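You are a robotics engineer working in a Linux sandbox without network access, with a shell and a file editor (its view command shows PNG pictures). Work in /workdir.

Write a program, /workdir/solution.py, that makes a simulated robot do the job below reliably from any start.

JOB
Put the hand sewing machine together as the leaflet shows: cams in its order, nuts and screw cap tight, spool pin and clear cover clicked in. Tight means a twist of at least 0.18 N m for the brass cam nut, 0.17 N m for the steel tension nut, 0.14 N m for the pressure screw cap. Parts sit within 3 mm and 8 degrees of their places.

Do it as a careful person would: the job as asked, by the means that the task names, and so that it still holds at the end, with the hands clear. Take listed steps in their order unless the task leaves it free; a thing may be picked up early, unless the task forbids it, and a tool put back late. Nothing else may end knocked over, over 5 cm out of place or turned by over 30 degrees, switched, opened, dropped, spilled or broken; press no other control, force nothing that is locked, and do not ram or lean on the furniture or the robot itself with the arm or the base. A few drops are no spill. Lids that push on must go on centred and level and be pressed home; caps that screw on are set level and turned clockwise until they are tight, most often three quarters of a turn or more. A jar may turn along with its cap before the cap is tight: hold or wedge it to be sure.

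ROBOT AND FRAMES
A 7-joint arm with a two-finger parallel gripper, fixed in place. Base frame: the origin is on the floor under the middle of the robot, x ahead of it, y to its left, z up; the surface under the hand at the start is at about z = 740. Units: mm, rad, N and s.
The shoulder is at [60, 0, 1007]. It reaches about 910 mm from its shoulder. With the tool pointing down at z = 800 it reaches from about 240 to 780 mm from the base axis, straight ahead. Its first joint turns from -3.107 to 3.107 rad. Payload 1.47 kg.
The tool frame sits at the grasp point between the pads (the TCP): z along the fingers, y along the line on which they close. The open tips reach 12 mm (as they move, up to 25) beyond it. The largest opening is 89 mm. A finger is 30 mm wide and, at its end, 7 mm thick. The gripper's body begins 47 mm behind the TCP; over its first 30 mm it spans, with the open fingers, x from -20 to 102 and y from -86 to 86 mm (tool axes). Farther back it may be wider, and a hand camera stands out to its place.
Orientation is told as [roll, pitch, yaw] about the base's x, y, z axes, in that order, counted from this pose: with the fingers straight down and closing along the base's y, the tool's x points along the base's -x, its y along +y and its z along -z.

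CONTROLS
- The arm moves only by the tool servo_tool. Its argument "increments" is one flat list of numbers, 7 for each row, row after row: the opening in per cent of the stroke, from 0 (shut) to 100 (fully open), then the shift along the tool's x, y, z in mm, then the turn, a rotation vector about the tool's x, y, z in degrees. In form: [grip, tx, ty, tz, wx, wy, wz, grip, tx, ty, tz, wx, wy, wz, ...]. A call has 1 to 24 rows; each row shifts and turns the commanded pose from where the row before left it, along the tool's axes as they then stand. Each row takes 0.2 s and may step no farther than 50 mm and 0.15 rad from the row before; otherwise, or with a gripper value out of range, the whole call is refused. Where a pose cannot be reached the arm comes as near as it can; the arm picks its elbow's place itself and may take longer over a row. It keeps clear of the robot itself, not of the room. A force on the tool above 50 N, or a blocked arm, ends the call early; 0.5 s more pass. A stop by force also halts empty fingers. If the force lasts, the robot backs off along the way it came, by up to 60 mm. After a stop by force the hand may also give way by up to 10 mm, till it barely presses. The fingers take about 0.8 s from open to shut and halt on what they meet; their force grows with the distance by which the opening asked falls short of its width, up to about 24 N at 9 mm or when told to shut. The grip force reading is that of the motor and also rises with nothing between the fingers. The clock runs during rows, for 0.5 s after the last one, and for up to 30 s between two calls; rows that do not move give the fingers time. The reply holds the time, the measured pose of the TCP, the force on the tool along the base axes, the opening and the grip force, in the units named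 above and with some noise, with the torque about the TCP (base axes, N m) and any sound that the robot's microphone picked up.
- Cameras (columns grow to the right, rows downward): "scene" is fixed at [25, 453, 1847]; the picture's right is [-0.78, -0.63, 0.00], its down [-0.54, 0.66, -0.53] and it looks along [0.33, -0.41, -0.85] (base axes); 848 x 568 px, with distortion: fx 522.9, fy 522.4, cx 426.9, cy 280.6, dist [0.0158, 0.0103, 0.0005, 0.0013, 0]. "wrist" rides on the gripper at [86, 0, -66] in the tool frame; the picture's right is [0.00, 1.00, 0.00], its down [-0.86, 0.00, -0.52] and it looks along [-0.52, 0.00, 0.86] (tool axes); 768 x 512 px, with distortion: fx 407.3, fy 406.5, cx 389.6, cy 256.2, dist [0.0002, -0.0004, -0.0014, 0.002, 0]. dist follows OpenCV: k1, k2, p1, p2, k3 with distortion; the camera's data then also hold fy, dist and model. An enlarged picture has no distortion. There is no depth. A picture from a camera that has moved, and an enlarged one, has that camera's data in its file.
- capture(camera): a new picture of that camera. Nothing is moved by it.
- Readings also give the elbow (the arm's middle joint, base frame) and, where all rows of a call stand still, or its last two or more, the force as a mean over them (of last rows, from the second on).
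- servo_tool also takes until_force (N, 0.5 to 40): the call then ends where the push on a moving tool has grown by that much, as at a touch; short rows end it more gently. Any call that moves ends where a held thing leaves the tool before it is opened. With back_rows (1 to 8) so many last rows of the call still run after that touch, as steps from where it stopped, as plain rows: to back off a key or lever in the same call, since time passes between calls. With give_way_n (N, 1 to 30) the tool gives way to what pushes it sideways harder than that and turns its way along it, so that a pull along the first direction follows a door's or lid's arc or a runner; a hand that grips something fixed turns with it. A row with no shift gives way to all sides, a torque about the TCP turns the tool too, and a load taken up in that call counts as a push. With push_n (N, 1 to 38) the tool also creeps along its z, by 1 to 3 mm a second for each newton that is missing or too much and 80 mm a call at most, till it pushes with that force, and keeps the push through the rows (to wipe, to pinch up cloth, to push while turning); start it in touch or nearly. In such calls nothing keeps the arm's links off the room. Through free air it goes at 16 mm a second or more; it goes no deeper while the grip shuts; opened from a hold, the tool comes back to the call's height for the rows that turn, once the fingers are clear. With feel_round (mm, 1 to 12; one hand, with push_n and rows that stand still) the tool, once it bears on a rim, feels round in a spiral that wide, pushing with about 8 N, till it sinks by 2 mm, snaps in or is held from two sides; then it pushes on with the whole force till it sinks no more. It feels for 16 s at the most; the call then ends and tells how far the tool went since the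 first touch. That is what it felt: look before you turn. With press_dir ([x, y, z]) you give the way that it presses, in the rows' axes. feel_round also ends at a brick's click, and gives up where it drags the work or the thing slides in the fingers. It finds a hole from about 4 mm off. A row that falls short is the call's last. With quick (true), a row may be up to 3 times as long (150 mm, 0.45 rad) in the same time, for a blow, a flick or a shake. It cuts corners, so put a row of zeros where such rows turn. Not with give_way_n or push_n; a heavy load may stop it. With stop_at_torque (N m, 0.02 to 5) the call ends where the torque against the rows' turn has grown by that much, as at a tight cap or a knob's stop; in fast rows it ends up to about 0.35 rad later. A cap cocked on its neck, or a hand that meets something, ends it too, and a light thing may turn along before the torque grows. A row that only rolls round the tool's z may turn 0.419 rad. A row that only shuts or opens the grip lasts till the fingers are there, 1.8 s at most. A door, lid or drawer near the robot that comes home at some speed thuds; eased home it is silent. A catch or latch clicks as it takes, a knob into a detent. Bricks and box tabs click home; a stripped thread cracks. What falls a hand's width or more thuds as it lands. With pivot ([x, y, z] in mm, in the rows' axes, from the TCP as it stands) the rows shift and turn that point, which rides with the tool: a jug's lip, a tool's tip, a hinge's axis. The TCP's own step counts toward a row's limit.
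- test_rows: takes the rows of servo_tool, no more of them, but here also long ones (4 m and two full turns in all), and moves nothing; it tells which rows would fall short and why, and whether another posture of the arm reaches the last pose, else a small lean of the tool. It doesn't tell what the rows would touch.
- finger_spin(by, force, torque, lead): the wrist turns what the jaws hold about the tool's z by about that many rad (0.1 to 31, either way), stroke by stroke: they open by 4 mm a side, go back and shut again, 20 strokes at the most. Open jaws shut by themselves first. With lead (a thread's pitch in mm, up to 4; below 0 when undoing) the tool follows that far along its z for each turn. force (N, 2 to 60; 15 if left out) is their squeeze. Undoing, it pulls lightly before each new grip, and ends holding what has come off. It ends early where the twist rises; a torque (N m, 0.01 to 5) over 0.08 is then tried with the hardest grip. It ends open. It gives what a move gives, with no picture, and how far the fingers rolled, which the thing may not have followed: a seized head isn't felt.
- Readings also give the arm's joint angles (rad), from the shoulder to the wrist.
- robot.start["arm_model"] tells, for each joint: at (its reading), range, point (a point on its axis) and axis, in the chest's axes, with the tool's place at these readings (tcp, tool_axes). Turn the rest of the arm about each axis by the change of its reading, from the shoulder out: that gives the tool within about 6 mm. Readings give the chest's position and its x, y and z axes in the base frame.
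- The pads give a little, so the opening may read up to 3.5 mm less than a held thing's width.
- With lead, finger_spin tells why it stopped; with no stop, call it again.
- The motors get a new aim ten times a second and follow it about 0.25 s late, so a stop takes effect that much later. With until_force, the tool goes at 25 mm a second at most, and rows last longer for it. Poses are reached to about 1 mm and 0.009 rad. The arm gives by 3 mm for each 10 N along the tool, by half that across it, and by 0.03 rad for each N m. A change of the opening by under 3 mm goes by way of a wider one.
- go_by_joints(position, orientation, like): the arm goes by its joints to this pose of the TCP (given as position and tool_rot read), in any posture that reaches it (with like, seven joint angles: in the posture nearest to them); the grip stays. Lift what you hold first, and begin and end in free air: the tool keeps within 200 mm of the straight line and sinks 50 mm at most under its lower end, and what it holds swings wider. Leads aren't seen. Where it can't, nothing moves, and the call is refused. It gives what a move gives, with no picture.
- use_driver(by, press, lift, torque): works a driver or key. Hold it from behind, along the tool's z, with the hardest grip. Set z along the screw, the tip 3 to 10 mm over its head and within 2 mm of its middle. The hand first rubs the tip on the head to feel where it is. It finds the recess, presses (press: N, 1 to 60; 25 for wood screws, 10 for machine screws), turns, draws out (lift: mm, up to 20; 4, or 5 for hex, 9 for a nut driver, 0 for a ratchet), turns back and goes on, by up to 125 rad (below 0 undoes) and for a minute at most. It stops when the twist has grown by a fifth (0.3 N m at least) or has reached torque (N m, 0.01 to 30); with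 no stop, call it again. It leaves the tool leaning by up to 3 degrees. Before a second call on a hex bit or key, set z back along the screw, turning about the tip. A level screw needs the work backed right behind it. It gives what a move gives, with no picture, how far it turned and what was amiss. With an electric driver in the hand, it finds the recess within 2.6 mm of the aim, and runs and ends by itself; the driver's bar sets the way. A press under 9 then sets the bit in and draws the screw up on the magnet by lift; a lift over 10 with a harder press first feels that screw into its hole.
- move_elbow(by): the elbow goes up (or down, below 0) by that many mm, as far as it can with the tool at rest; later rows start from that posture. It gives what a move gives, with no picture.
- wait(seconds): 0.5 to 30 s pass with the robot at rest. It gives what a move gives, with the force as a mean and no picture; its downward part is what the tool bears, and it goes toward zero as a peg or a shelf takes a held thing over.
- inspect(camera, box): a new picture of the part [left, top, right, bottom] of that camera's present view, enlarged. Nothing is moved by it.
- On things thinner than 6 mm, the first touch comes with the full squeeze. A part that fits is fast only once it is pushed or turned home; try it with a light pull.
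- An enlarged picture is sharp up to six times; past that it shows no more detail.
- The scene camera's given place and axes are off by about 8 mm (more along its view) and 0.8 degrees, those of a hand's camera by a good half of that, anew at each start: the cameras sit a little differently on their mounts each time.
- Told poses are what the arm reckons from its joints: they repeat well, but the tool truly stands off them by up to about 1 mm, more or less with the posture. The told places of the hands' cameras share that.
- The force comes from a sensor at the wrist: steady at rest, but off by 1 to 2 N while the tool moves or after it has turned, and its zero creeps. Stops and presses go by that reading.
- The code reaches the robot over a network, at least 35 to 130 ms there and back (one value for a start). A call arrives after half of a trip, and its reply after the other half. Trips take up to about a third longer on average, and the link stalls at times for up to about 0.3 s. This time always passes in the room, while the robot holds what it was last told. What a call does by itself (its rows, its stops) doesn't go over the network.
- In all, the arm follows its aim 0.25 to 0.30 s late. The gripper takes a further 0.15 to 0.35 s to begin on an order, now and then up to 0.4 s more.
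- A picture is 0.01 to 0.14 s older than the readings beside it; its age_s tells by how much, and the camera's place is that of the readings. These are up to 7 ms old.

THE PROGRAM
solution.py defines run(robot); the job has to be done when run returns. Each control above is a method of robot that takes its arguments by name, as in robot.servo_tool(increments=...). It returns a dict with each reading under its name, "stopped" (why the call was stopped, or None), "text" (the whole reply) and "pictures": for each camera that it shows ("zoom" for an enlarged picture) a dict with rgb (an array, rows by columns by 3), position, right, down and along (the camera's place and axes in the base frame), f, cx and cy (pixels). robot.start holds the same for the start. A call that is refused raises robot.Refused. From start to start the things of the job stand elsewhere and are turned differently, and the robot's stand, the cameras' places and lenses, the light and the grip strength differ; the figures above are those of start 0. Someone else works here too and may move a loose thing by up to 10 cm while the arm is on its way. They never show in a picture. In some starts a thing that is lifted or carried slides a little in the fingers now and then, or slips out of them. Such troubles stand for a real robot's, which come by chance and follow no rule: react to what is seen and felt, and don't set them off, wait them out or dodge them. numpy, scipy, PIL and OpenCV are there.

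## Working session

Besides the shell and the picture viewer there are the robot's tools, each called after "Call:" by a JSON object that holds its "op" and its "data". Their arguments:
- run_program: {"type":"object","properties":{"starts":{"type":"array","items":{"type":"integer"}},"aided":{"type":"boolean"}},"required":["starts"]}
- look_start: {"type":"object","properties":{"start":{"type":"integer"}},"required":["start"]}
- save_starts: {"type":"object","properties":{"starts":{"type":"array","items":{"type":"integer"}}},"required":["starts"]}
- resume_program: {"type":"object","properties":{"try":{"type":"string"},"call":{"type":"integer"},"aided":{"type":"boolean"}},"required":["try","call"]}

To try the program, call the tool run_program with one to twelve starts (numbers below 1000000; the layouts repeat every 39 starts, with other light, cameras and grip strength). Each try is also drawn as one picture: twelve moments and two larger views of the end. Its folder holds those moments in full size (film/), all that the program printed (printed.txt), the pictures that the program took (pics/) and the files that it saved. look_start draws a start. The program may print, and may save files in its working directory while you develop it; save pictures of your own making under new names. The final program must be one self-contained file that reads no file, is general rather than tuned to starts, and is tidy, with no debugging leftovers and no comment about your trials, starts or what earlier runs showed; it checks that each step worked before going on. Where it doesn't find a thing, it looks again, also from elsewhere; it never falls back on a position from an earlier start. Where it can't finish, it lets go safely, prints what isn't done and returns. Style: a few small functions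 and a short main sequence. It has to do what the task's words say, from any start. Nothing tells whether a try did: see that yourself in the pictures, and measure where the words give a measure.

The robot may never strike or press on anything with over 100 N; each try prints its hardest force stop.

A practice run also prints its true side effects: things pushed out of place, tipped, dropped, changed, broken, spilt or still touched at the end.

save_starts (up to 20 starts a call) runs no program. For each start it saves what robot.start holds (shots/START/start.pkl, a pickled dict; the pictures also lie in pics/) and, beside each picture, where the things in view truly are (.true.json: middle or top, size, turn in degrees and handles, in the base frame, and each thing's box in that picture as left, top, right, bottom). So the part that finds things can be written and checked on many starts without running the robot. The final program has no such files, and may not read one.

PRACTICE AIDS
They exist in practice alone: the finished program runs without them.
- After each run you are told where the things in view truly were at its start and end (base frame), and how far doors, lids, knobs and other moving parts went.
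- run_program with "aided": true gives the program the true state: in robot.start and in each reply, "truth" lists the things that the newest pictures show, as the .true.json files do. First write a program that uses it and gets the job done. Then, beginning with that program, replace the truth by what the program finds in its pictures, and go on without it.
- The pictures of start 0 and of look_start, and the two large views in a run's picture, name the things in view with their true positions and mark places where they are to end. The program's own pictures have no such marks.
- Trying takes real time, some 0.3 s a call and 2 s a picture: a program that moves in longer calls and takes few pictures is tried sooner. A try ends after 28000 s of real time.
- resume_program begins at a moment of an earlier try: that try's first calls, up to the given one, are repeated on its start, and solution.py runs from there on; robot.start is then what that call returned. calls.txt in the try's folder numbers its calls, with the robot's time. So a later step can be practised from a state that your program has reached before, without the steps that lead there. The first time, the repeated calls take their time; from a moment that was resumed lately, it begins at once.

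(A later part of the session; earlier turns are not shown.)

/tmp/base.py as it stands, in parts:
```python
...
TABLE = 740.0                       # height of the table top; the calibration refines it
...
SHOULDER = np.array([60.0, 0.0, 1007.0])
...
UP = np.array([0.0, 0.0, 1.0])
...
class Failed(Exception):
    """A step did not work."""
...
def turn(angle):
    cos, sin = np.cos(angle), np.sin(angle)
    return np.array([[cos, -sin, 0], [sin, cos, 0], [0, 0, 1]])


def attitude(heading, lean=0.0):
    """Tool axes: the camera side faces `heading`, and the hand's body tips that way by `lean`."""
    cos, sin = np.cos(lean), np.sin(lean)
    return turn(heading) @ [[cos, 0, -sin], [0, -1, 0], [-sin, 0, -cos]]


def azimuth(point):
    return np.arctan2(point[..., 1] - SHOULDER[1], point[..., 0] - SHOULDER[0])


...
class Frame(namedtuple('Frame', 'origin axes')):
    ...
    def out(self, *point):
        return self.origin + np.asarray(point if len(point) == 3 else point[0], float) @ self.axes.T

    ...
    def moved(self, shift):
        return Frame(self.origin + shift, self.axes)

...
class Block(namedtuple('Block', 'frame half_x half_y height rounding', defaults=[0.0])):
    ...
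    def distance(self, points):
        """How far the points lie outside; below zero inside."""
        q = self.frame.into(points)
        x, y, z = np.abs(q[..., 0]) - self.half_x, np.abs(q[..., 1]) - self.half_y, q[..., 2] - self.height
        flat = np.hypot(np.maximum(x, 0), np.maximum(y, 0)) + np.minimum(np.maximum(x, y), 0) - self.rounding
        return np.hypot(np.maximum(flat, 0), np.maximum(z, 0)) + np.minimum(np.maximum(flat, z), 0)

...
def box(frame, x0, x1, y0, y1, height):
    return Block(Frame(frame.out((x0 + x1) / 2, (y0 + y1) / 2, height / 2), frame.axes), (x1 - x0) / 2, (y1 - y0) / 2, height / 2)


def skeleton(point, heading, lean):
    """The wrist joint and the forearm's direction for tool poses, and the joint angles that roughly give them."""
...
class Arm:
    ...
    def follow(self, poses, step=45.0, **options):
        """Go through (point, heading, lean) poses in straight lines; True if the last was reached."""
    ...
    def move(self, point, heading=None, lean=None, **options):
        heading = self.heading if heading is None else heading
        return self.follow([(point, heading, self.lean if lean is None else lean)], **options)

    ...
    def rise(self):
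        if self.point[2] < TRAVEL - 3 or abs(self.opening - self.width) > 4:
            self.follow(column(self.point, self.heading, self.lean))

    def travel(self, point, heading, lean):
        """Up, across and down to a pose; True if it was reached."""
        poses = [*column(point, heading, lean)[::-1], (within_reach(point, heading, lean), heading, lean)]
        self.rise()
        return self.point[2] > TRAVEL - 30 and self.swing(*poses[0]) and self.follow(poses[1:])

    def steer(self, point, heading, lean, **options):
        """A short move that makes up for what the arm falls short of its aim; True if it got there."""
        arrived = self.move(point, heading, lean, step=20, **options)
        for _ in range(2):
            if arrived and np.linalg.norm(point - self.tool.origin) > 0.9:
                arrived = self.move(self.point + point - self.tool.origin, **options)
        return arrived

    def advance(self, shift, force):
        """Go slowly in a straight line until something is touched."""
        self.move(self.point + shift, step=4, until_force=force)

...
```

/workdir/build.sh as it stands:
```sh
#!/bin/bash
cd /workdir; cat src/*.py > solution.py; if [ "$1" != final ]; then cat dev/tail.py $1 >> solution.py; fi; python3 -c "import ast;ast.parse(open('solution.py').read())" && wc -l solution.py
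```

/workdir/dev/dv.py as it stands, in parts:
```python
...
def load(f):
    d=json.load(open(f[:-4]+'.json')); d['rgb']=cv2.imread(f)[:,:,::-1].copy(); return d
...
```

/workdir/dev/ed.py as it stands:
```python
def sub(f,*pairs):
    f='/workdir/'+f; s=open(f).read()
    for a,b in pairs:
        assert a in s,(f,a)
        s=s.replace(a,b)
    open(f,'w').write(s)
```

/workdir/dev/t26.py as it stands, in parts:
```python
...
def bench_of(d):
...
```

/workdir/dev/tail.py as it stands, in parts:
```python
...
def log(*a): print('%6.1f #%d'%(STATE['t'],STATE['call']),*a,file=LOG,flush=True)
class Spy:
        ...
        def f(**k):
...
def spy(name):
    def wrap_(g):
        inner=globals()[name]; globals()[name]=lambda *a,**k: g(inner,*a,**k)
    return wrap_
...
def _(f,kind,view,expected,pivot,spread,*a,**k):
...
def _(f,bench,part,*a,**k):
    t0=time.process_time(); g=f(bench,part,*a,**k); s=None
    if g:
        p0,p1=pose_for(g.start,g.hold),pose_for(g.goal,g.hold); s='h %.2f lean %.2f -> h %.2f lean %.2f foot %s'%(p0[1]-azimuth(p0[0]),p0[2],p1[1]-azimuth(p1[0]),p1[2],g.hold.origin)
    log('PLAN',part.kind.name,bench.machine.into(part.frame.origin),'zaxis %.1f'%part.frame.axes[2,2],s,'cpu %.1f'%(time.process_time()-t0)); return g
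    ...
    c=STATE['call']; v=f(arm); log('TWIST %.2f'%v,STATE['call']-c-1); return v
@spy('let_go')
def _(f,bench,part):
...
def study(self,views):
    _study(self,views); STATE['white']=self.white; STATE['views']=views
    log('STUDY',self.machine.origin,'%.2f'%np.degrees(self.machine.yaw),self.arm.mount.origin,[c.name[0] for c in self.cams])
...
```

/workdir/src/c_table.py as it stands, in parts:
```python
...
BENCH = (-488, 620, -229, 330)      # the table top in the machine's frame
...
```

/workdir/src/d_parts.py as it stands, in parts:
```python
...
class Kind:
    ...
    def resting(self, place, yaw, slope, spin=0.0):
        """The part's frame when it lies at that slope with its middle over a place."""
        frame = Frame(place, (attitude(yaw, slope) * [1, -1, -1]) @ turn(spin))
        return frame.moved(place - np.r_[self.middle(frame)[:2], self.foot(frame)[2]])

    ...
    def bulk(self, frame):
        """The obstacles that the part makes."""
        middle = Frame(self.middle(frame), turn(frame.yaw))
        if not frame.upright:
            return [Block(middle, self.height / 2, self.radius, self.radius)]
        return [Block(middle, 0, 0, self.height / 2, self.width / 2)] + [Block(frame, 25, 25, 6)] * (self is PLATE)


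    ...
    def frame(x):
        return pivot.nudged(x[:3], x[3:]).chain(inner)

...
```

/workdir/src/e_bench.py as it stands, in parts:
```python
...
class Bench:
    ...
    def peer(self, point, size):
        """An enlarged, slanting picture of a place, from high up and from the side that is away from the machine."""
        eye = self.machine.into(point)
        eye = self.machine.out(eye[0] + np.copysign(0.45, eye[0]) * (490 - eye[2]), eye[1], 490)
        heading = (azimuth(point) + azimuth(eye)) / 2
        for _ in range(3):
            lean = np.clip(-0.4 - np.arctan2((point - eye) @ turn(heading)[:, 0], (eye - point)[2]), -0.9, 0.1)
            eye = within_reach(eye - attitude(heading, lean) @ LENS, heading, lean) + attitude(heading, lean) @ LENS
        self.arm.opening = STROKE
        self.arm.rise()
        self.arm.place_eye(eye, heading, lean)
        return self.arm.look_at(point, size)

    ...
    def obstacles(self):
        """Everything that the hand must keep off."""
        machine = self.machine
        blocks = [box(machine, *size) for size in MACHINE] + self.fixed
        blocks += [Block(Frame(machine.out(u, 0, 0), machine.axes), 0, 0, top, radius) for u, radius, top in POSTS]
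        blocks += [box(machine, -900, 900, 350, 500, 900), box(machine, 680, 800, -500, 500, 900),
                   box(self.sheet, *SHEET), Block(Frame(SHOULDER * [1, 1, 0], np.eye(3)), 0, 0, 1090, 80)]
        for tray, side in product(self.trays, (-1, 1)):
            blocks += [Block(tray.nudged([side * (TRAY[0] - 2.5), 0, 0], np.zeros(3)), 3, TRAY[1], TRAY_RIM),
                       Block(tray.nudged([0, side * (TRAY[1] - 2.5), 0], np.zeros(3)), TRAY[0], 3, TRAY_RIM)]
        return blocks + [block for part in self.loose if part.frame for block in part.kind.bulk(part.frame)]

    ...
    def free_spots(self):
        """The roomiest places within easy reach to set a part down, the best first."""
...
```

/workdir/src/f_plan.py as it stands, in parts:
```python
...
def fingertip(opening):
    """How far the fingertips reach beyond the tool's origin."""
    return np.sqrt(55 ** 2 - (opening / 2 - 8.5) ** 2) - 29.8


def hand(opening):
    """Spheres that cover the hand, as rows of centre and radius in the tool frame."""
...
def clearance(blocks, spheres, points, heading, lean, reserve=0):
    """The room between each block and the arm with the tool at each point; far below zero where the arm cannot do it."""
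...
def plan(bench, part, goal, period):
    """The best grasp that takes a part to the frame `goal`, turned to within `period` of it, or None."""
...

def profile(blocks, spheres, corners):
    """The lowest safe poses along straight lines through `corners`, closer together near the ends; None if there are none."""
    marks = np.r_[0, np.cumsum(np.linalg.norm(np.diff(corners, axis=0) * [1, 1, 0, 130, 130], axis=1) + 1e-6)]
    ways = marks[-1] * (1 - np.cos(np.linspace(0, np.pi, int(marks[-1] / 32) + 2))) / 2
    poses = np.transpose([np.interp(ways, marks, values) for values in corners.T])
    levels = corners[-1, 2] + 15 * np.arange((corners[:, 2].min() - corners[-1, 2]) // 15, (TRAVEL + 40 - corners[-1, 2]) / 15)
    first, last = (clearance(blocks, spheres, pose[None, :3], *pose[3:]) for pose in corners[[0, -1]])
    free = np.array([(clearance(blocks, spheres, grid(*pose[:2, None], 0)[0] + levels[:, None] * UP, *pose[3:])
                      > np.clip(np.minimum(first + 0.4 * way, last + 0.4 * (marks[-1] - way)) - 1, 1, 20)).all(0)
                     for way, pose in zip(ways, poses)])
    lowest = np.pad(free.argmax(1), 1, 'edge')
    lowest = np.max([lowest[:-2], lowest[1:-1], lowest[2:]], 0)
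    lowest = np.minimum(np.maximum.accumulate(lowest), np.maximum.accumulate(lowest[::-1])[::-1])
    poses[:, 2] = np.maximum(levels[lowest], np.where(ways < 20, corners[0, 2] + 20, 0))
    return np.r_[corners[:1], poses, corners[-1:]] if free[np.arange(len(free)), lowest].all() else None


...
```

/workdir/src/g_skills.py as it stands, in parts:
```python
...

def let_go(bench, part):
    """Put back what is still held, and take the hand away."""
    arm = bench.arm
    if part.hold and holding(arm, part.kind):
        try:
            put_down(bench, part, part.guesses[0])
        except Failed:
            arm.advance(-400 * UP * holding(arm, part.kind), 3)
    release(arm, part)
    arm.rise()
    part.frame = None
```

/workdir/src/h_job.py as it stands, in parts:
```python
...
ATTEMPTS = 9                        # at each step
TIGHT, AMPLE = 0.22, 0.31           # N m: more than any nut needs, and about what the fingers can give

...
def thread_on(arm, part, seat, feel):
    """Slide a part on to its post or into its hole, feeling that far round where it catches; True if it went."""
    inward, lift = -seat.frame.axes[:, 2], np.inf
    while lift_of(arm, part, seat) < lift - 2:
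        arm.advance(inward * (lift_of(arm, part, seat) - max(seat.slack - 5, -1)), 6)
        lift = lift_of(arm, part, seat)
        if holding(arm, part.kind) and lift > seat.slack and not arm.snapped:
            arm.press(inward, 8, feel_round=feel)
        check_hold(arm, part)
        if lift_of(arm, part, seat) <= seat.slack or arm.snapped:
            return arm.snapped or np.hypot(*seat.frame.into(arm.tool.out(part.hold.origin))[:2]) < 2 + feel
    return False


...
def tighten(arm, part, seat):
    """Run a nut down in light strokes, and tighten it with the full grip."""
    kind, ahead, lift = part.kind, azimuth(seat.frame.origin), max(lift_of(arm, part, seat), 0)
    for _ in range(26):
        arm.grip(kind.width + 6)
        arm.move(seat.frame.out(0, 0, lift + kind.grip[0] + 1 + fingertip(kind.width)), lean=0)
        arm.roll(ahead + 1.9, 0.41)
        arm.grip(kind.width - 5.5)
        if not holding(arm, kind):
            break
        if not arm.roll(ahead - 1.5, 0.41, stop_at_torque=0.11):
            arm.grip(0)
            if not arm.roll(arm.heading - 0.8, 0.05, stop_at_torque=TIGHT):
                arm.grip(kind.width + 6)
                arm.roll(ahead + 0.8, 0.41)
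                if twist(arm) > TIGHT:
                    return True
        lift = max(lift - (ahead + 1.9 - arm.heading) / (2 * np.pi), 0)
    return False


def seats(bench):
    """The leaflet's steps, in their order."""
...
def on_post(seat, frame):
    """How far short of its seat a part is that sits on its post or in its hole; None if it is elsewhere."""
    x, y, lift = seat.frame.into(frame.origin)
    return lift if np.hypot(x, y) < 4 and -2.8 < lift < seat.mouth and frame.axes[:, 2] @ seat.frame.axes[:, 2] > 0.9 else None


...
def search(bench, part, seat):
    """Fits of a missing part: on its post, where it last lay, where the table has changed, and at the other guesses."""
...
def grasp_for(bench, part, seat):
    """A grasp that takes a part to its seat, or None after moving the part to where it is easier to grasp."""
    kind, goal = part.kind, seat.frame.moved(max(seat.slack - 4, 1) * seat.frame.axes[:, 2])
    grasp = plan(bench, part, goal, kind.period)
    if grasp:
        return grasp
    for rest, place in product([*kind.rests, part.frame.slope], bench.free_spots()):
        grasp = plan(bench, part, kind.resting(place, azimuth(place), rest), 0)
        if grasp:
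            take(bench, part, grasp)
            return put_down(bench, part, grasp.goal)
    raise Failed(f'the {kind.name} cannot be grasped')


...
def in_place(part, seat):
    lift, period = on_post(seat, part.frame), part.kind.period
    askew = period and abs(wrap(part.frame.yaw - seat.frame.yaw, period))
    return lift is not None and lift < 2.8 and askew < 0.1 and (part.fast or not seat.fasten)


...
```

View /workdir/runs/034_start11/film.png

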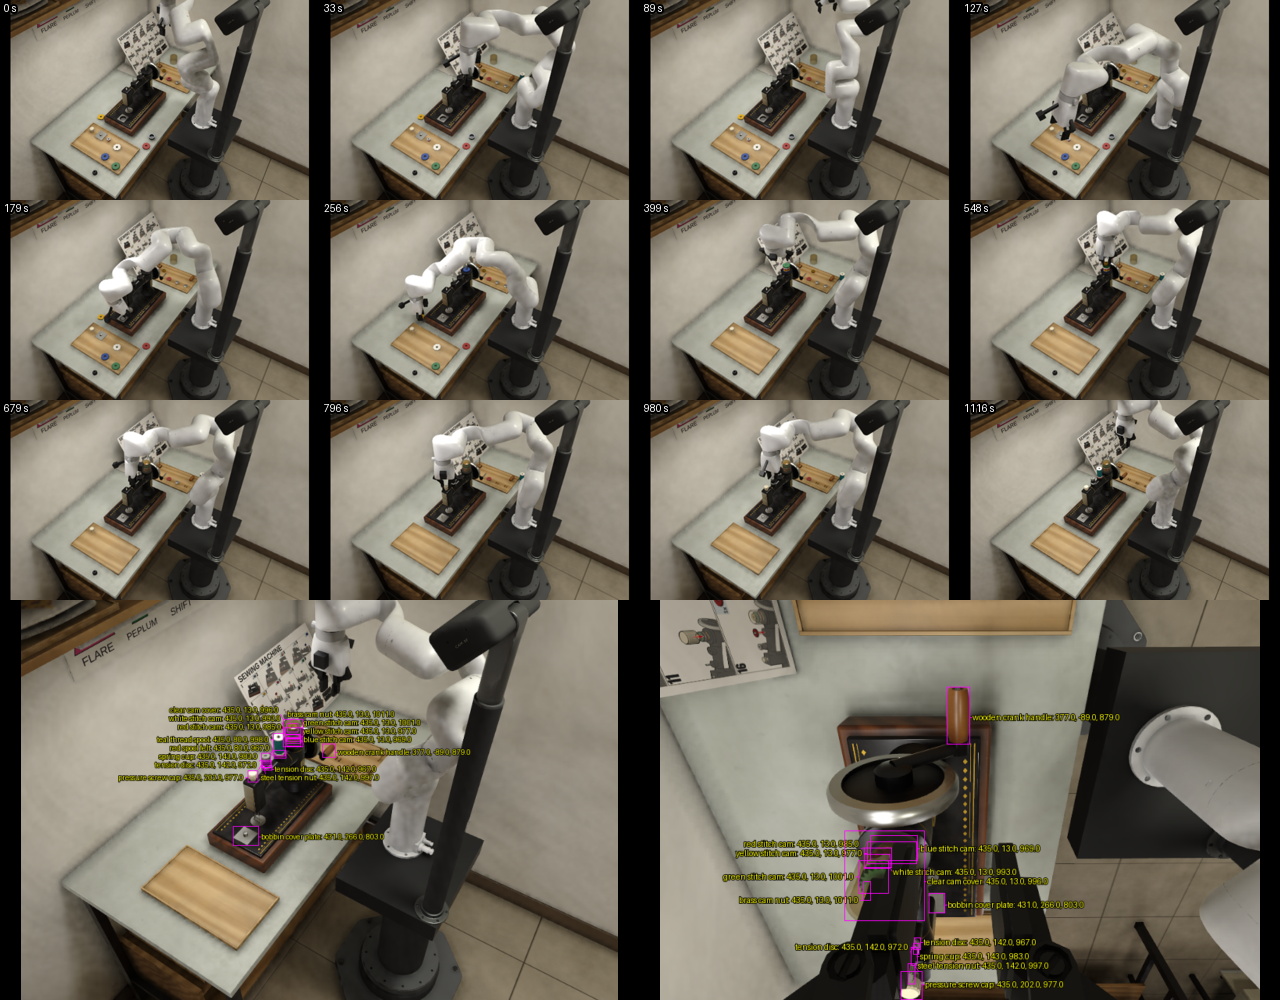

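```bash
cd /workdir; for r in 029_start4 029_start6 029_start7 029_start9 034_start11 034_start12 034_start14 034_start15 034_start17 034_start18 034_start19 034_start21; do echo $r $(grep STUDY runs/$r/log.txt | cut -d' ' -f4- | cut -c1-70); done; grep -E "look_on_post|feel_hold| lift |STEP" runs/029_start9/log.txt | sed -E 's/ +/ /g; s/cpu.*//; s/real.*//' | sed -n '12,75p' | cut -c1-150
```

```text
029_start4 #45 STUDY [535.3 133.5 740.2] -90.07 [ 82.5 -3.3 -66.5] ['b', 'y', 'r
029_start6 #46 STUDY [319.3 437.4 740.4] -45.05 [ 84.7 -1.6 -60.3] ['b', 'y', 'r
029_start7 #48 STUDY [434.5 -66.7 740.2] -90.00 [ 86.5 0.3 -67.4] ['b', 'y', 'r
029_start9 #47 STUDY [487.1 -65.6 740.2] -89.92 [ 87.6 6.3 -68.3] ['b', 'y', 'r
034_start11 #48 STUDY [435. 133.7 740.2] -89.97 [ 88.8 3.3 -67.4] ['b', 'y', 'r
034_start12 #46 STUDY [534.6 33.5 739.5] -90.01 [ 81.5 -2.9 -54.3] ['b', 'y', 'r
034_start14 #46 STUDY [532.9 -16.8 739.7] -90.10 [ 82.4 -0.9 -65.4] ['b', 'y', 'r
034_start15 #47 STUDY [485.1 33.1 739.9] -90.01 [ 90.5 4.4 -73.1] ['b', 'y', 'r
034_start17 #47 STUDY [484.7 83.8 739.6] -89.97 [ 83.7 0.5 -66.5] ['b', 'y', 'r
034_start18 #47 STUDY [484.7 -16.2 740.3] -89.93 [ 88.3 -5.2 -75.5] ['b', 'y', 'r
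034_start19 #46 STUDY [535. 33.7 740.1] -90.00 [ 94.5 0.1 -74.7] ['b', 'y', 'r
034_start21 #47 STUDY [484.5 -15.3 740.3] -90.05 [ 86.5 1.1 -60.7] ['b', 'y', 'r
 201.1 #150 LOC 27 feel_hold cover plate d [ 0. -0.1 0.8] rot [ 0. -0.2 0.5] sup 0.83 truth-fit [-1.4 0.4 -0.9] tilt 0 
 202.2 #151 lift 14.9 xy [ 0.3 -0.2]
 203.7 #152 lift 0.0 xy [ 0. -0.4]
 207.0 #156 LOC 28 look_on_post cover plate d [-0.4 -0.6 -1. ] rot [0. 0. 0.] sup 0.65 truth-fit [ 1.1 -1.3 0.1] tilt 0 
 207.0 #156 === STEP blue cam 
 233.3 #168 LOC 30 feel_hold blue cam d [-0.1 -0. 0.7] rot [-0. -0.3 0.4] sup 0.93 truth-fit [ 0.7 -1. -1.1] tilt 0 
 234.4 #169 lift 61.6 xy [-0.5 0.2]
 236.8 #170 lift 36.3 xy [ 0.2 -0.8]
 241.2 #171 lift 0.5 xy [-0.4 -1.4]
 244.8 #175 LOC 31 look_on_post blue cam d [ 0.3 -0.6 1.2] rot [ 0. 0. -0.4] sup 0.66 truth-fit [ 0.5 -1.6 -1.5] tilt 0 
 244.8 #175 === STEP yellow cam 
 268.6 #186 LOC 33 feel_hold yellow cam d [-0.1 -0.1 1.1] rot [ 0. -0.7 -0.1] sup 0.94 truth-fit [ 0.7 -1.4 -1.3] tilt 0 
 269.7 #187 lift 53.3 xy [-0.1 0. ]
 272.0 #188 lift 29.0 xy [-0. -0.6]
 281.2 #189 lift 1.0 xy [-0.3 -1.6]
 284.7 #193 LOC 34 look_on_post yellow cam d [ 0.5 -1.1 1.4] rot [ 0. -0. 0.6] sup 0.68 truth-fit [ 0.3 -1.1 -1.7] tilt 0 
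 284.7 #193 === STEP red cam 
 309.7 #204 LOC 36 feel_hold red cam d [-0.6 -0.1 0.8] rot [ 0. -0. 0.4] sup 0.82 truth-fit [-0. -0.7 -1.1] tilt 0 
 310.8 #205 lift 45.0 xy [ 0.3 -0.5]
 313.1 #206 lift 20.8 xy [ 0.4 -1. ]
 316.6 #207 lift 0.9 xy [ 0.1 -1.5]
 320.4 #211 LOC 37 look_on_post red cam d [ 0.1 -0.1 2.1] rot [ 0. -0. 0.1] sup 0.78 truth-fit [ 0.7 -2.1 -2.4] tilt 0 
 320.4 #211 === STEP white cam 
 337.9 #220 LOC 39 feel_hold white cam d [-0.4 -0.1 0.7] rot [ 0. 0.6 -0.3] sup 0.83 truth-fit [ 0.2 -0.3 -1.4] tilt 1 
 339.8 #222 lift 36.9 xy [ 0.7 -0.1]
 342.1 #223 lift 13.3 xy [ 0.9 -0.6]
 345.2 #224 lift 0.7 xy [ 0.1 -1.2]
 348.9 #228 LOC 40 look_on_post white cam d [ 0.6 -0.4 1.7] rot [0. 0. 0.1] sup 0.74 truth-fit [ 0.1 -1.8 -2. ] tilt 0 
 348.9 #228 === STEP green cam 
 372.1 #239 LOC 42 feel_hold green cam d [-0.2 -0. 0.7] rot [-0. -0.3 -0.2] sup 0.83 truth-fit [-0.5 -1.1 -1.4] tilt 0 
 373.1 #240 lift 29.4 xy [0.3 0.1]
 375.5 #241 lift 2.4 xy [ 0.5 -1.5]
 378.8 #245 LOC 43 look_on_post green cam d [ 0.2 -0.5 1.8] rot [ 0. -0. 0.4] sup 0.88 truth-fit [ 0.5 -1.7 -2. ] tilt 0 
 378.8 #245 === STEP brass cam nut 
 398.9 #256 LOC 45 feel_hold brass cam nut d [ 0.3 -0.1 1.4] rot [ 0. -0.7 0. ] sup 0.88 truth-fit [-0.7 -0.5 -1.5] tilt 0 
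 399.9 #257 lift 21.7 xy [-0.2 0.2]
 401.5 #258 lift 11.6 xy [0.3 0.1]
 412.8 #259 lift 4.8 xy [1.8 0.7]
 519.6 #325 LOC 46 look_on_post brass cam nut d [ 0.4 -0.2 2.4] rot [ 0. 0. -0.] sup 0.83 truth-fit [ 0.4 -2. -3.1] tilt 0 
 519.6 #325 === STEP clear cover 
 537.6 #334 LOC 48 feel_hold clear cover d [ 0.5 -0.1 1.5] rot [ 0. -0. 0.] sup 0.77 truth-fit [-0.3 -1. -1.9] tilt 0 
 538.8 #335 lift 60.8 xy [ 0.2 -0.5]
 542.9 #336 lift 1.5 xy [ 0.4 -1. ]
 546.3 #340 LOC 49 look_on_post clear cover d [ 0.4 -0.7 1.6] rot [ 0. 0. -0.] sup 0.69 truth-fit [ 0.3 -1.5 -0.8] tilt 0 
 546.3 #340 === STEP tension disc 
 566.4 #352 LOC 51 feel_hold tension disc d [-0.1 -0. 1.2] rot [ 0. 0.6 -0. ] sup 0.87 truth-fit [ 0.8 -0.6 -1.2] tilt 0 
 567.4 #353 lift 45.4 xy [-0.5 0.4]
 568.9 #354 lift 37.6 xy [-0.4 0.5]
 573.9 #355 lift 3.7 xy [ 0.1 -2.1]
 577.2 #359 LOC 52 look_on_post tension disc d [ 0.2 -0.7 2.1] rot [ 0. -0. -0.] sup 0.79 truth-fit [ 0.6 -1.4 -3.4] tilt 0 
 577.2 #359 === STEP tension disc 
 594.7 #368 LOC 54 feel_hold tension disc d [-0.3 -0.1 1.6] rot [-0. 0.4 0. ] sup 0.88 truth-fit [ 0.7 -1.1 -1.2] tilt 0 
 595.7 #369 lift 40.8 xy [0.2 0.1]
 597.1 #370 lift 33.3 xy [0.1 0.7]
 602.9 #371 lift 1.6 xy [-0. -1.5]
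 606.4 #375 LOC 55 look_on_post tension disc d [ 0.4 -0.5 1.4] rot [ 0. 0. -0.] sup 0.81 truth-fit [ 0.4 -1.5 -2.7] tilt 0 
 606.4 #375 === STEP spring cup 
 628.0 #385 LOC 57 feel_hold spring cup d [ 0.4 -0.1 1. ] rot [ 0. -0.4 0. ] sup 0.85 truth-fit [-0.7 -1.1 -1.5] tilt 0 
 629.0 #386 lift 36.4 xy [ 0.4 -0.1]
 630.4 #387 lift 27.3 xy [0. 0.]
 639.7 #388 lift 0.6 xy [ 0. -1.1]
 643.2 #392 LOC 58 look_on_post spring cup d [ 0.4 -0.3 4.3] rot [ 0. 0. -0.] sup 0.74 truth-fit [ 0.4 -2.7 -4.6] tilt 0 
 654.5 #400 lift 4.3 xy [0. 0.1]
 655.7 #401 lift 4.3 xy [0. 0.4]
```

```bash
cd /workdir; python3 - <<'E'
import re,glob,pickle,numpy as np
np.set_printoptions(suppress=True,precision=0)
for d in sorted(glob.glob('runs/029_*')+glob.glob('runs/034_*')+glob.glob('runs/025_*')+glob.glob('runs/022_*')):
    try: L=open(d+'/log.txt').read().split('\n'); M=pickle.load(open(d+'/study.pkl','rb'))['machine']
    except Exception: continue
    into=lambda l:(np.array(list(map(float,re.search(r'\[(.*?)\] F',l)[1].split())))-M[0])@M[1]
    for i,l in enumerate(L):
        if 'FAILED' in l and 'not in the fingers' in l:
            calls=[k for k in L[:i] if ' . servo' in k]
            fin=next((k for k in L[i:i+90] if 'SCRUT' in k or 'PLAN' in k),'')
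            m=re.findall(r'\[([-\d. ]+)\]',fin)
            print(d[5:],l.split('FAILED the')[1][:12],'from',into(calls[-2]),'slip',into(calls[-1]),'end',m[1 if 'SCRUT' in fin else 0] if m else None, calls[-1].split('|')[1][:50])
E
```

```text
022_start0  steel tensi from [506.  47.  29.] slip [506.  46.  28.] end 517.2 -45.7  -0.   
022_start10  green cam i from [ 58. -66. 310.] slip [116.  -7. 341.] end None  heard: thud / stopped in row 6: the held thing le
025_start1  white cam i from [-438.   -7.   26.] slip [-205.   55.  139.] end -308.1   30.7    9.   stopped in row 14: the held thing left the tool
025_start1  screw cap i from [-259. -118.   45.] slip [-68.  -1. 290.] end -157.4  -73.5   72.7  heard: thud / stopped in row 15: the held thing l
025_start1  screw cap i from [-154. -100.   92.] slip [-154. -100.   92.] end -158.7  -73.8   72.7  
025_start1  screw cap i from [-155. -100.   92.] slip [-155. -100.   92.] end -157.9  -74.1   72.7  
025_start1  screw cap i from [-154. -101.   92.] slip [-154. -101.   92.] end -157.   -73.9   72.7  
025_start1  screw cap i from [-155. -101.   92.] slip [-156. -101.   92.] end -157.4  -73.8   72.7  
025_start1  screw cap i from [-153. -101.   92.] slip [-153. -101.   92.] end -156.9  -74.2   72.7  
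025_start1  screw cap i from [-152. -101.   91.] slip [-152. -100.   91.] end -157.3  -73.7   72.7  
025_start1  screw cap i from [-153. -101.   93.] slip [-153. -101.   93.] end -157.   -74.1   72.7  
025_start1  screw cap i from [-152. -100.   91.] slip [-152. -100.   91.] end None  
025_start10  blue cam is from [-439. -123.   25.] slip [ 105. -157.  217.] end    7.1 -154.9   -0.   stopped in row 24: the held thing left the tool
025_start3  bobbin case from [-311.  -50.   42.] slip [-311.  -50.   42.] end -152.2  -88.3   77.3  
025_start8  bobbin case from [-296. -170.   42.] slip [-296. -170.   42.] end -297.5 -101.     9.   
029_start4  blue cam is from [-339.   -9.   34.] slip [-338.   -9.   34.] end -284.7   -4.    13.   
034_start11  brass cam n from [387.  45.  37.] slip [387.  45.  37.] end 415.6 -14.   15.5  
034_start12  bobbin case from [-246. -209.   32.] slip [-192. -104.  119.] end -199.1 -174.9   16.8  stopped in row 11: the held thing left the tool
034_start12  yellow cam  from [-349.   98.   34.] slip [-145.  107.  115.] end -276.7   99.7   13.   stopped in row 12: the held thing left the tool
034_start17  cover plate from [-92. 243.  37.] slip [-92. 243.  38.] end -32.7 240.1   9.   
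034_start18  cover plate from [-264.   34.   46.] slip [-146.    1.  130.] end -257.4   31.9    9.   stopped in row 8: the held thing left the tool
034_start18  spring cup  from [-63. 240.  28.] slip [-63. 240.  28.] end -87.5 304.5   8.   
034_start19  cover plate from [-257.   16.   46.] slip [-141.   -3.  130.] end -227.6    6.9   18.   stopped in row 9: the held thing left the tool
034_start19  white cam i from [-444.  -47.   25.] slip [-269.   15.   98.] end -404.3  -30.5   11.8  stopped in row 11: the held thing left the tool
```

```bash
cd /workdir; cp -r src old/src_034; python3 - <<'E'
import sys; sys.path.insert(0,'dev')
from ed import sub
sub('src/e_bench.py',
('''        """An enlarged, slanting picture of a place, from high up and from the side that is away from the machine."""
        eye = self.machine.into(point)
        eye = self.machine.out(eye[0] + np.copysign(0.45, eye[0]) * (490 - eye[2]), eye[1], 490)
''','''        """An enlarged, slanting picture of a place, from high up and well clear of the walls."""
        x, y, z = self.machine.into(point)
        x += np.copysign(0.45, x) * (490 - z) * (1 if abs(x) < 360 else -1)
        eye = self.machine.out(np.clip(x, -500, 500), min(y, 190), 490)
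'''),
("box(machine, -900, 900, 350, 500, 900), box(machine, 680, 800, -500, 500, 900)","box(machine, -900, 900, 345, 500, 900), box(machine, 665, 800, -500, 500, 900)"))
sub('src/h_job.py',
("TIGHT, AMPLE = 0.22, 0.31           # N m: more than any nut needs, and about what the fingers can give","TIGHT, AMPLE = 0.19, 0.31           # N m: more than any nut needs, and about the most that the fingers give"),
("stop_at_torque=TIGHT)","stop_at_torque=0.18)"),
("- max(seat.slack - 5, -1)), 6)","- seat.slack + 5), 6)"),
("    return lift if np.hypot(x, y) < 4 and -2.8 < lift < seat.mouth and frame.axes[:, 2] @ seat.frame.axes[:, 2] > 0.9 else None",
 "    in_line = np.hypot(x, y) < 4 and frame.axes[:, 2] @ seat.frame.axes[:, 2] > 0.9\n    return lift if in_line and -min(0.7 * seat.kind.height, 4) < lift < seat.mouth else None"),
('''    lift, period = on_post(seat, part.frame), part.kind.period
''','''    """Whether a part shows at its seat. Heights on top of the machine are measured less exactly than those on its bed."""
    lift, period = on_post(seat, part.frame), part.kind.period
    leeway = 4 if seat.frame.origin[2] > TABLE + 200 else 2.8
'''),
("lift < 2.8 and askew","lift < leeway and askew"),
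('''    raise Failed(f'the {kind.name} cannot be grasped')
''','''    return drag(bench, part)
'''))
sub('src/f_plan.py',
('''def profile(blocks''','''def plan_drag(bench, part, frame):
    """A pose with the shut fingertips on top of a part, and a shift that draws it to where it can be grasped; or None."""
    kind, blocks, spot = part.kind, bench.obstacles(), bench.free_spots()[0]
    points, table, drawn = frame.out(kind.surface), box(bench.machine, *BENCH, 999), copy(part)
    tops = points[points[:, 2] > points[:, 2].max() - 1.5]
    top = (tops.mean(0) + 2 * tops[np.linalg.norm(tops - SHOULDER, axis=1).argmin()]) / 3
    poses = [(top - attitude(heading, lean) @ [15 * np.sign(lean), 0, fingertip(0)], heading, lean)
             for lean in sorted(np.arange(-9, 10) / 10, key=abs) for heading in azimuth(top) + np.arange(-15, 16) / 6]
    poses = [pose for pose in poses if clearance(blocks, hand(0), pose[0][None], *pose[1:], 5).min() > 2]
    for length, angle in product((50, 90), sorted(np.arange(-6, 6) * np.pi / 6, key=abs)):
        shifts = -np.linspace(0, length, 7)[:, None] * turn(azimuth(top) + angle)[:, 0]
        room = np.min([block.distance(points[::5] + shifts[:, None]) for block in blocks], (0, 2))
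        drawn.frame = frame.moved(shifts[-1])
        if room.min() > min(room[0], 3) - 1 and table.distance(top + shifts[-1]) < -30:
            pose = next((pose for pose in poses if clearance(blocks, hand(0), pose[0] + shifts, *pose[1:], 5).min() > 2), None)
            if pose and plan(bench, drawn, kind.resting(spot, azimuth(spot), frame.slope), 0):
                return pose, shifts[-1]
    return None


def profile(blocks'''))
sub('src/g_skills.py',
('''def let_go(bench, part):''','''def drag(bench, part):
    """Draw a part that cannot be grasped where it lies to a better place."""
    arm, frame, part.frame = bench.arm, part.frame, None
    part.guesses.insert(0, frame)
    way = plan_drag(bench, part, frame)
    if not way:
        raise Failed(f'the {part.kind.name} cannot be grasped')
    (point, heading, lean), shift = way
    arm.rise()
    arm.opening = 0
    if arm.travel(point + 25 * UP, heading, lean) and arm.steer(point + 8 * UP, heading, lean, until_force=8):
        arm.advance(-12 * UP, 4)
        arm.follow([(arm.point - 2 * UP + share * shift, heading, lean) for share in (0, 1)], step=4, until_force=20)
        arm.move(arm.point + 20 * UP, step=7)
        part.guesses[0] = frame.moved(shift)


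def let_go(bench, part):'''))
sub('dev/tail.py',("@spy('let_go')","@spy('plan_drag')\ndef _(f,b,p,fr):\n    t0=time.process_time(); v=f(b,p,fr); log('DRAG',b.machine.into(fr.origin),v,'cpu %.1f'%(time.process_time()-t0)); return v\n@spy('let_go')"))
E
cat dev/t52.py; cat > dev/t61.py <<'E'
from dv import *
from t26 import *
d=[k for k in R if k.endswith('start16')][0]
B=bench_of(d)
for seat in seats(B):
    kind=seat.kind; part=next(p for p in B.loose if p.kind is kind)
    if kind.name=='white cam':
        f,part.frame=part.frame,None; t=time.time(); w=plan_drag(B,part,f); print(w,time.time()-t)
        (p,h,l),s=w; print(clearance(B.obstacles(),hand(0),p[None],h,l).min(),h-azimuth(p))
        break
    B.loose.remove(part); B.fixed+=kind.bulk(seat.frame)[:1]
E
OMP_NUM_THREADS=1 python3 dev/t61.py
```

```text
from t51 import *
F='dev/fits52_%s.pkl'%sys.argv[1]
fits=pickle.load(open(F,'rb')) if os.path.exists(F) else {}
for n,(name,B,s,k,t,hits) in enumerate(cases()):
    if n%2!=int(sys.argv[1]) or not hits or n in (12,16,15,41,42,3): continue
    if n not in fits:
        rig(B,s); ch=all_changes(B,k); r=int(np.argmin([np.linalg.norm((p-t['centre'])[:2]) for p,_ in ch])); fits[n]=tuple(B.scrutinise(k,*ch[r])[0])
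    B.cams=order; seat=next(x for x in seats(B) if x.kind is k); part=Part(k); part.frame=Frame(*fits[n]); B.loose=[Part(PLATE)]*(k in(CASE,BOBBIN,PLATE))
    t0=time.time(); g=plan(B,part,seat.frame.moved(max(seat.slack-4,1)*seat.frame.axes[:,2]),k.period); tag='direct'
    if not g:
        tag='NONE'
        for rest,place in product(k.rests,B.free_spots()):
            g=plan(B,part,k.resting(place,azimuth(place),rest),0)
            if g: tag='via %.0f'%np.degrees(rest); break
    print(n,k.name,B.machine.into(k.middle(part.frame)).round(),'%.0f'%np.degrees(part.frame.slope),tag,g and 'lean %.2f %.2f'%(pose_for(g.start,g.hold)[2],pose_for(g.goal,g.hold)[2]),'%.1fs'%(time.time()-t0),flush=True)
pickle.dump(fits,open(F,'wb'))
None 0.847985029220581Traceback (most recent call last):
  File "/workdir/dev/t61.py", line 9, in <module>
    (p,h,l),s=w; print(clearance(B.obstacles(),hand(0),p[None],h,l).min(),h-azimuth(p))
    ^^^^^^^^^
TypeError: cannot unpack non-iterable NoneType object
```

```bash
cd /workdir; cat > dev/t61.py <<'E'
from dv import *
from t26 import *
d=[k for k in R if k.endswith('start16')][0]
B=bench_of(d)
for seat in seats(B):
    kind=seat.kind; part=next(p for p in B.loose if p.kind is kind)
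    if kind.name=='white cam':
        f,part.frame=part.frame,None; blocks=B.obstacles()
        points=f.out(kind.surface); tops = points[points[:, 2] > points[:, 2].max() - 1.5]
        top = (tops.mean(0) + 2 * tops[np.linalg.norm(tops - SHOULDER, axis=1).argmin()]) / 3
        print(top-f.origin)
        for lean in np.arange(-9,10)/10:
            row=[]
            for h in np.arange(-15,16)/6:
                p=top - attitude(azimuth(top)+h, lean) @ [15 * np.sign(lean), 0, fingertip(0)]
                c=clearance(blocks,hand(0),p[None],azimuth(top)+h,lean,5)[:,0]
                if c.min()>-90: row.append('%.1f:%.0f(%d)'%(h,c.min(),c.argmin()))
            print(lean,*row)
        print([(i,B.machine.into(b.frame.origin).round(),b.height) for i,b in enumerate(blocks) if i in (5,6,7,20,21,22,23,24,25,26)])
        break
    B.loose.remove(part); B.fixed+=kind.bulk(seat.frame)[:1]
E
OMP_NUM_THREADS=1 python3 dev/t61.py
```

```text
[ -9.07 -10.67   8.  ]
-0.9 -0.8:-31(23) -0.7:-28(6) -0.5:-43(5) -0.3:-54(6) -0.2:-52(6) 0.0:-50(6) 0.2:-44(6) 0.3:-38(7) 0.5:-55(7) 0.7:-64(7) 0.8:-55(7)
-0.8 -0.8:-17(23) -0.7:-19(24) -0.5:-30(5) -0.3:-39(6) -0.2:-49(6) 0.0:-51(6) 0.2:-44(6) 0.3:-40(6) 0.5:-49(7) 0.7:-54(7) 0.8:-56(7)
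-0.7 -0.7:-26(24) -0.5:-30(24) -0.3:-24(6) -0.2:-35(6) 0.0:-38(6) 0.2:-36(6) 0.3:-37(7) 0.5:-38(7) 0.7:-40(20)
-0.6 -0.5:-23(24) -0.3:-10(24) -0.2:-15(26) 0.0:-20(6) 0.2:-21(6) 0.3:-30(7) 0.5:-24(7)
-0.5 -0.3:-9(24) -0.2:-2(24) 0.0:-4(26) 0.2:-9(7) 0.3:-12(7)
-0.4
-0.3
-0.2
-0.1
0.0
0.1
0.2
0.3
0.4
0.5
0.6
0.7 -2.5:-39(20) 2.5:-29(24)
0.8 -2.5:-54(7) -2.3:-56(7) 2.3:-14(23) 2.5:-22(24)
0.9 -2.5:-62(7) -2.3:-58(7) 2.3:-29(5) 2.5:-29(6)
[(5, array([-68.,   0., 112.]), 112.5), (6, array([ 21.,  -0., 107.]), 107.0), (7, array([121.,  -0., 112.]), 112.5), (20, array([121.,  -0., 229.]), np.float64(4.0)), (21, array([121.,  -0., 237.]), np.float64(4.0)), (22, array([121.,  -0., 245.]), np.float64(4.0)), (23, array([-68.,  -0.,   0.]), 237), (24, array([-8., -0.,  0.]), 262), (25, array([-8., -0.,  0.]), 225), (26, array([54., -0.,  0.]), 225)]
```

```bash
cd /workdir; python3 - <<'E'
import sys; sys.path.insert(0,'dev')
from ed import sub
sub('src/f_plan.py',("(tops.mean(0) + 2 * tops[np.linalg.norm(tops - SHOULDER, axis=1).argmin()]) / 3","0.2 * tops.mean(0) + 0.8 * tops[np.linalg.norm(tops - SHOULDER, axis=1).argmin()]"),
("np.arange(-9, 10) / 10, key=abs) for heading in azimuth(top) + np.arange(-15, 16) / 6]","np.arange(-32, 33) / 40, key=abs) for heading in azimuth(top) + np.arange(-15, 16) / 6]"),
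("*pose[1:], 5).min() > 2","*pose[1:], 4).min() > 2"))
E
cat > dev/t61.py <<'E'
from dv import *
from t26 import *
d=[k for k in R if k.endswith('start16')][0]
B=bench_of(d)
for seat in seats(B):
    kind=seat.kind; part=next(p for p in B.loose if p.kind is kind)
    if kind.name=='white cam':
        f,part.frame=part.frame,None; t=time.time(); w=plan_drag(B,part,f); print(w,time.time()-t)
        (p,h,l),s=w; print(clearance(B.obstacles(),hand(0),p[None],h,l).min(),h-azimuth(p))
        break
    B.loose.remove(part); B.fixed+=kind.bulk(seat.frame)[:1]
E
export OMP_NUM_THREADS=1; python3 dev/t61.py
python3 - <<'E'
s=open('/workdir/dev/t52.py').read()
s=s.replace("product(k.rests,B.free_spots())","product([*k.rests,part.frame.slope],B.free_spots())").replace("    print(n,k.name","    if not g: w=plan_drag(B,part,part.frame); tag='DRAG %s'%(w and ('lean %.2f'%w[0][2],(w[1]@B.machine.axes).round()),)\n    if tag!='direct': print(n,k.name")
open('/workdir/dev/t52.py','w').write(s)
E
(timeout 550 python3 dev/t52.py 0 > /tmp/a0.txt 2>&1 &  timeout 550 python3 dev/t52.py 1 > /tmp/a1.txt 2>&1; wait); cat /tmp/a0.txt /tmp/a1.txt | cut -c1-200
```

```text
None 2.6801140308380127
8 bobbin case [-188. -161.    8.] 180 via 90 lean 0.59 -0.98 1.0s
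10 tension disc [ 275. -163.    9.] 33 DRAG ('lean -0.05', array([-42., -28.,   0.])) None 7.8s
14 spool pin [-22. 220.   4.] 90 DRAG ('lean 0.00', array([88., 19.,  0.])) None 13.5s
26 spool pin [-78. -49.  65.] 90 DRAG ('lean -0.28', array([ 21., -45.,   0.])) None 8.6s
36 red cam [-201.  -57.   11.] 19 via 19 lean -1.04 -1.05 6.5s
48 spring cup [ 35. 307.   8.] 180 via 90 lean 0.59 -0.98 0.9s
1 thread spool [-218.  -45.   24.] 90 via 90 lean -0.00 -0.00 5.0s
13 clear cover [261.  48.  27.] 90 via 90 lean 0.00 -0.00 4.9s
39 spool pin [-263.  248.    4.] 90 via 90 lean -0.39 -0.39 5.6s
47 brass cam nut [-251.   48.   16.] 180 via 180 lean -0.00 -0.00 4.4s
51 screw cap [-106.  135.   12.] 90 DRAG None None 16.2sTraceback (most recent call last):
  File "/workdir/dev/t61.py", line 9, in <module>
    (p,h,l),s=w; print(clearance(B.obstacles(),hand(0),p[None],h,l).min(),h-azimuth(p))
    ^^^^^^^^^
TypeError: cannot unpack non-iterable NoneType object
```

```bash
cd /workdir; cat > dev/t62.py <<'E'
from dv import *
from t26 import *
d=[k for k in R if k.endswith('start16')][0]
B=bench_of(d)
for seat in seats(B):
    kind=seat.kind; part=next(p for p in B.loose if p.kind is kind)
    if kind.name=='white cam':
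        f,part.frame=part.frame,None; blocks=B.obstacles()
        points=f.out(kind.surface); tops = points[points[:, 2] > points[:, 2].max() - 1.5]
        top = .2*tops.mean(0) + .8 * tops[np.linalg.norm(tops - SHOULDER, axis=1).argmin()]
        for lean in np.arange(-22,-13)/40:
            row=[]
            for h in np.arange(-6,7)/12:
                p=top - attitude(azimuth(top)+h, lean) @ [15 * np.sign(lean), 0, fingertip(0)]
                P=p-np.array([0,25,50])[:,None]*turn(azimuth(top))[:,0]
                c=clearance(blocks,hand(0),P,azimuth(top)+h,lean,-5)
                if c.min()>-90: row.append('%.2f:%s'%(h,'/'.join('%.0f'%x for x in c.min(0))))
            print(lean,'span %.0f'%np.linalg.norm(skeleton(top - attitude(azimuth(top), lean) @ [15 * np.sign(lean), 0, fingertip(0)],azimuth(top),lean)[0]-SHOULDER),*row)
        break
    B.loose.remove(part); B.fixed+=kind.bulk(seat.frame)[:1]
E
OMP_NUM_THREADS=1 python3 dev/t62.py
```

```text
-0.55 span 616 -0.50:-18/-16/-41 -0.42:-14/-19/-44 -0.33:-8/-21/-46 -0.25:-2/-22/-40 -0.17:-7/-23/-41 -0.08:-10/-22/-45 0.00:-12/-25/-43 0.08:-12/-27/-40 0.17:-18/-24/-38 0.25:-23/-28/-35 0.33:-24/-33/-34 0.42:-21/-34/-39 0.50:-18/-35/-35
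-0.525 span 621 -0.50:-15/-14/-36 -0.42:-11/-14/-39 -0.33:-6/-16/-41 -0.25:-2/-17/-39 -0.17:-2/-18/-40 -0.08:-5/-18/-40 0.00:-6/-21/-38 0.08:-9/-22/-35 0.17:-15/-20/-33 0.25:-19/-25/-30 0.33:-19/-29/-33 0.42:-17/-30/-34 0.50:-15/-30/-31
-0.5 span 626 -0.50:-13/-12/-32 -0.42:-10/-9/-34 -0.33:-7/-11/-36 -0.25:-4/-12/-37 -0.17:-0/-13/-36 -0.08:-1/-13/-35 0.00:-3/-15/-33 0.08:-6/-16/-30 0.17:-10/-16/-27 0.25:-14/-21/-25 0.33:-14/-25/-31 0.42:-13/-26/-30 0.50:-12/-26/-28
-0.475 span 630 -0.50:-15/-10/-26 -0.42:-12/-6/-29 -0.33:-9/-6/-31 -0.25:-5/-7/-32 -0.17:-2/-7/-30 -0.08:1/-8/-28 0.00:-0/-10/-26 0.08:-2/-11/-24 0.17:-5/-12/-20 0.25:-8/-17/-23 0.33:-9/-20/-26 0.42:-8/-21/-25 0.50:-10/-21/-24
-0.45 span 636 -0.42:-15/-4/-24 -0.33:-11/-0/-25 -0.25:-7/-1/-26 -0.17:-4/-2/-26 -0.08:-0/-3/-22 0.00:1/-5/-20 0.08:-0/-5/-17 0.17:-2/-9/-15 0.25:-3/-13/-19 0.33:-4/-16/-21 0.42:-5/-16/-20
-0.425 span 641 -0.25:-10/4/-21 -0.17:-6/4/-21 -0.08:-2/3/-18 0.00:1/1/-13 0.08:1/-0/-10 0.17:-0/-5/-11 0.25:-2/-8/-14
-0.4 span 646
-0.375 span 652
-0.35 span 657
```

```bash
cd /workdir; python3 - <<'E'
import re
s=open('src/f_plan.py').read()
a=s.index('def plan_drag'); b=s.index('def profile')
s=s[:a]+'''def touching(blocks, path):
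    """The roomiest poses that keep an edge of the shut fingertips on each point of a path; None if the arm has no room."""
    best = (-np.inf, None)
    for askew, side in product(np.arange(-15, 16) / 6, (-1, 1)):
        heading, leans = azimuth(path[0]) + askew, side * np.arange(0, 0.8, 0.025)
        points = [path - attitude(heading, lean) @ [15 * side, 0, fingertip(0)] for lean in leans]
        room = np.array([clearance(blocks, hand(0), at, heading, lean, 3).min(0) for at, lean in zip(points, leans)])
        merit = np.where(room > 0, np.minimum(room, 8) - 4 * np.abs(leans)[:, None] - 0.2 * askew ** 2, -np.inf)
        if merit.max(0).min() > best[0]:
            best = (merit.max(0).min(), [(points[k][n], heading, leans[k]) for n, k in enumerate(merit.argmax(0))])
    return best[1]


def plan_drag(bench, part, frame):
    """Poses that draw a part by its top to where it can be grasped, and its frame there; None if there are none."""
    kind, blocks, spot, drawn = part.kind, bench.obstacles(), bench.free_spots()[0], copy(part)
    points = frame.out(kind.surface)
    tops = points[points[:, 2] > points[:, 2].max() - 1.5]
    top = 0.2 * tops.mean(0) + 0.8 * tops[np.linalg.norm(tops - SHOULDER, axis=1).argmin()]
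    for length, angle in product((50, 90), sorted(np.arange(-6, 6) * np.pi / 6, key=abs)):
        shifts = -np.linspace(0, length, 7)[:, None] * turn(azimuth(top) + angle)[:, 0]
        room = np.min([block.distance(points[::5] + shifts[:, None]) for block in blocks], (0, 2))
        drawn.frame = frame.moved(shifts[-1])
        if room.min() > min(room[0], 3) - 1 and box(bench.machine, *BENCH, 999).distance(top + shifts[-1]) < -30:
            poses = plan(bench, drawn, kind.resting(spot, azimuth(spot), frame.slope), 0) and touching(blocks, top + shifts)
            if poses:
                return poses, drawn.frame
    return None


'''+s[b:]
open('src/f_plan.py','w').write(s)
s=open('src/g_skills.py').read()
a=s.index('    (point, heading, lean), shift = way'); b=s.index('def let_go')
s=s[:a]+'''    poses, (start, *angles) = way[0], way[0][0]
    arm.rise()
    arm.opening = 0
    if arm.travel(start + 25 * UP, *angles) and arm.steer(start + 8 * UP, *angles, until_force=8):
        arm.advance(-12 * UP, 4)
        pressed = arm.point - 2 * UP - start
        arm.follow([(point + pressed, *angles) for point, *angles in poses], step=4, until_force=20)
        arm.move(arm.point + 20 * UP, step=7)
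        part.guesses[0] = way[1]


'''+s[b:]
open('src/g_skills.py','w').write(s)
s=open('dev/t61.py').read()
s=s[:s.index("        (p,h,l),s=w")]+"        print([(l,round(h-azimuth(p),2),clearance(B.obstacles(),hand(0),p[None],h,l).min().round(1)) for p,h,l in w[0]])\n        break\n    B.loose.remove(part); B.fixed+=kind.bulk(seat.frame)[:1]\n"
open('dev/t61.py','w').write(s.replace("print(w,time","print(w and B.machine.into(w[1].origin),time"))
s=open('dev/t52.py').read()
open('dev/t52.py','w').write(s.replace("('lean %.2f'%w[0][2],(w[1]@B.machine.axes).round())","([round(float(p[2]),2) for p in w[0]],((w[1].origin-part.frame.origin)@B.machine.axes).round())"))
s=open('dev/tail.py').read()
open('dev/tail.py','w').write(s.replace("b.machine.into(fr.origin),v,","b.machine.into(fr.origin),v and (b.machine.into(v[1].origin),[round(float(p[2]),2) for p in v[0]]),"))
E
export OMP_NUM_THREADS=1; python3 dev/t61.py; (timeout 550 python3 dev/t52.py 0 > /tmp/a0.txt 2>&1 &  timeout 550 python3 dev/t52.py 1 > /tmp/a1.txt 2>&1; wait); grep -h DRAG /tmp/a0.txt /tmp/a1.txt | cut -c1-200
```

```text
[-11.28 226.33   0.  ] 5.224998712539673
[(np.float64(-0.45), np.float64(-0.0), np.float64(1.3)), (np.float64(-0.42500000000000004), np.float64(-0.0), np.float64(6.4)), (np.float64(-0.375), np.float64(0.0), np.float64(9.2)), (np.float64(-0.35000000000000003), np.float64(0.0), np.float64(13.3)), (np.float64(-0.30000000000000004), np.float64(-0.0), np.float64(14.9)), (np.float64(-0.275), np.float64(-0.0), np.float64(18.9)), (np.float64(-0.25), np.float64(0.0), np.float64(22.8))]
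10 tension disc [ 275. -163.    9.] 33 DRAG ([-0.0, -0.0, -0.2, -0.28, -0.1, -0.0, -0.0], array([-42., -28.,   0.])) None 8.4s
14 spool pin [-22. 220.   4.] 90 DRAG ([-0.0, -0.0, -0.0, -0.0, -0.0, -0.0, -0.0], array([88., 19.,  0.])) None 13.1s
26 spool pin [-78. -49.  65.] 90 DRAG ([0.35, 0.28, 0.23, 0.15, 0.05, 0.03, 0.03], array([ 21., -45.,   0.])) None 9.1s
51 screw cap [-106.  135.   12.] 90 DRAG None None 14.4s
```

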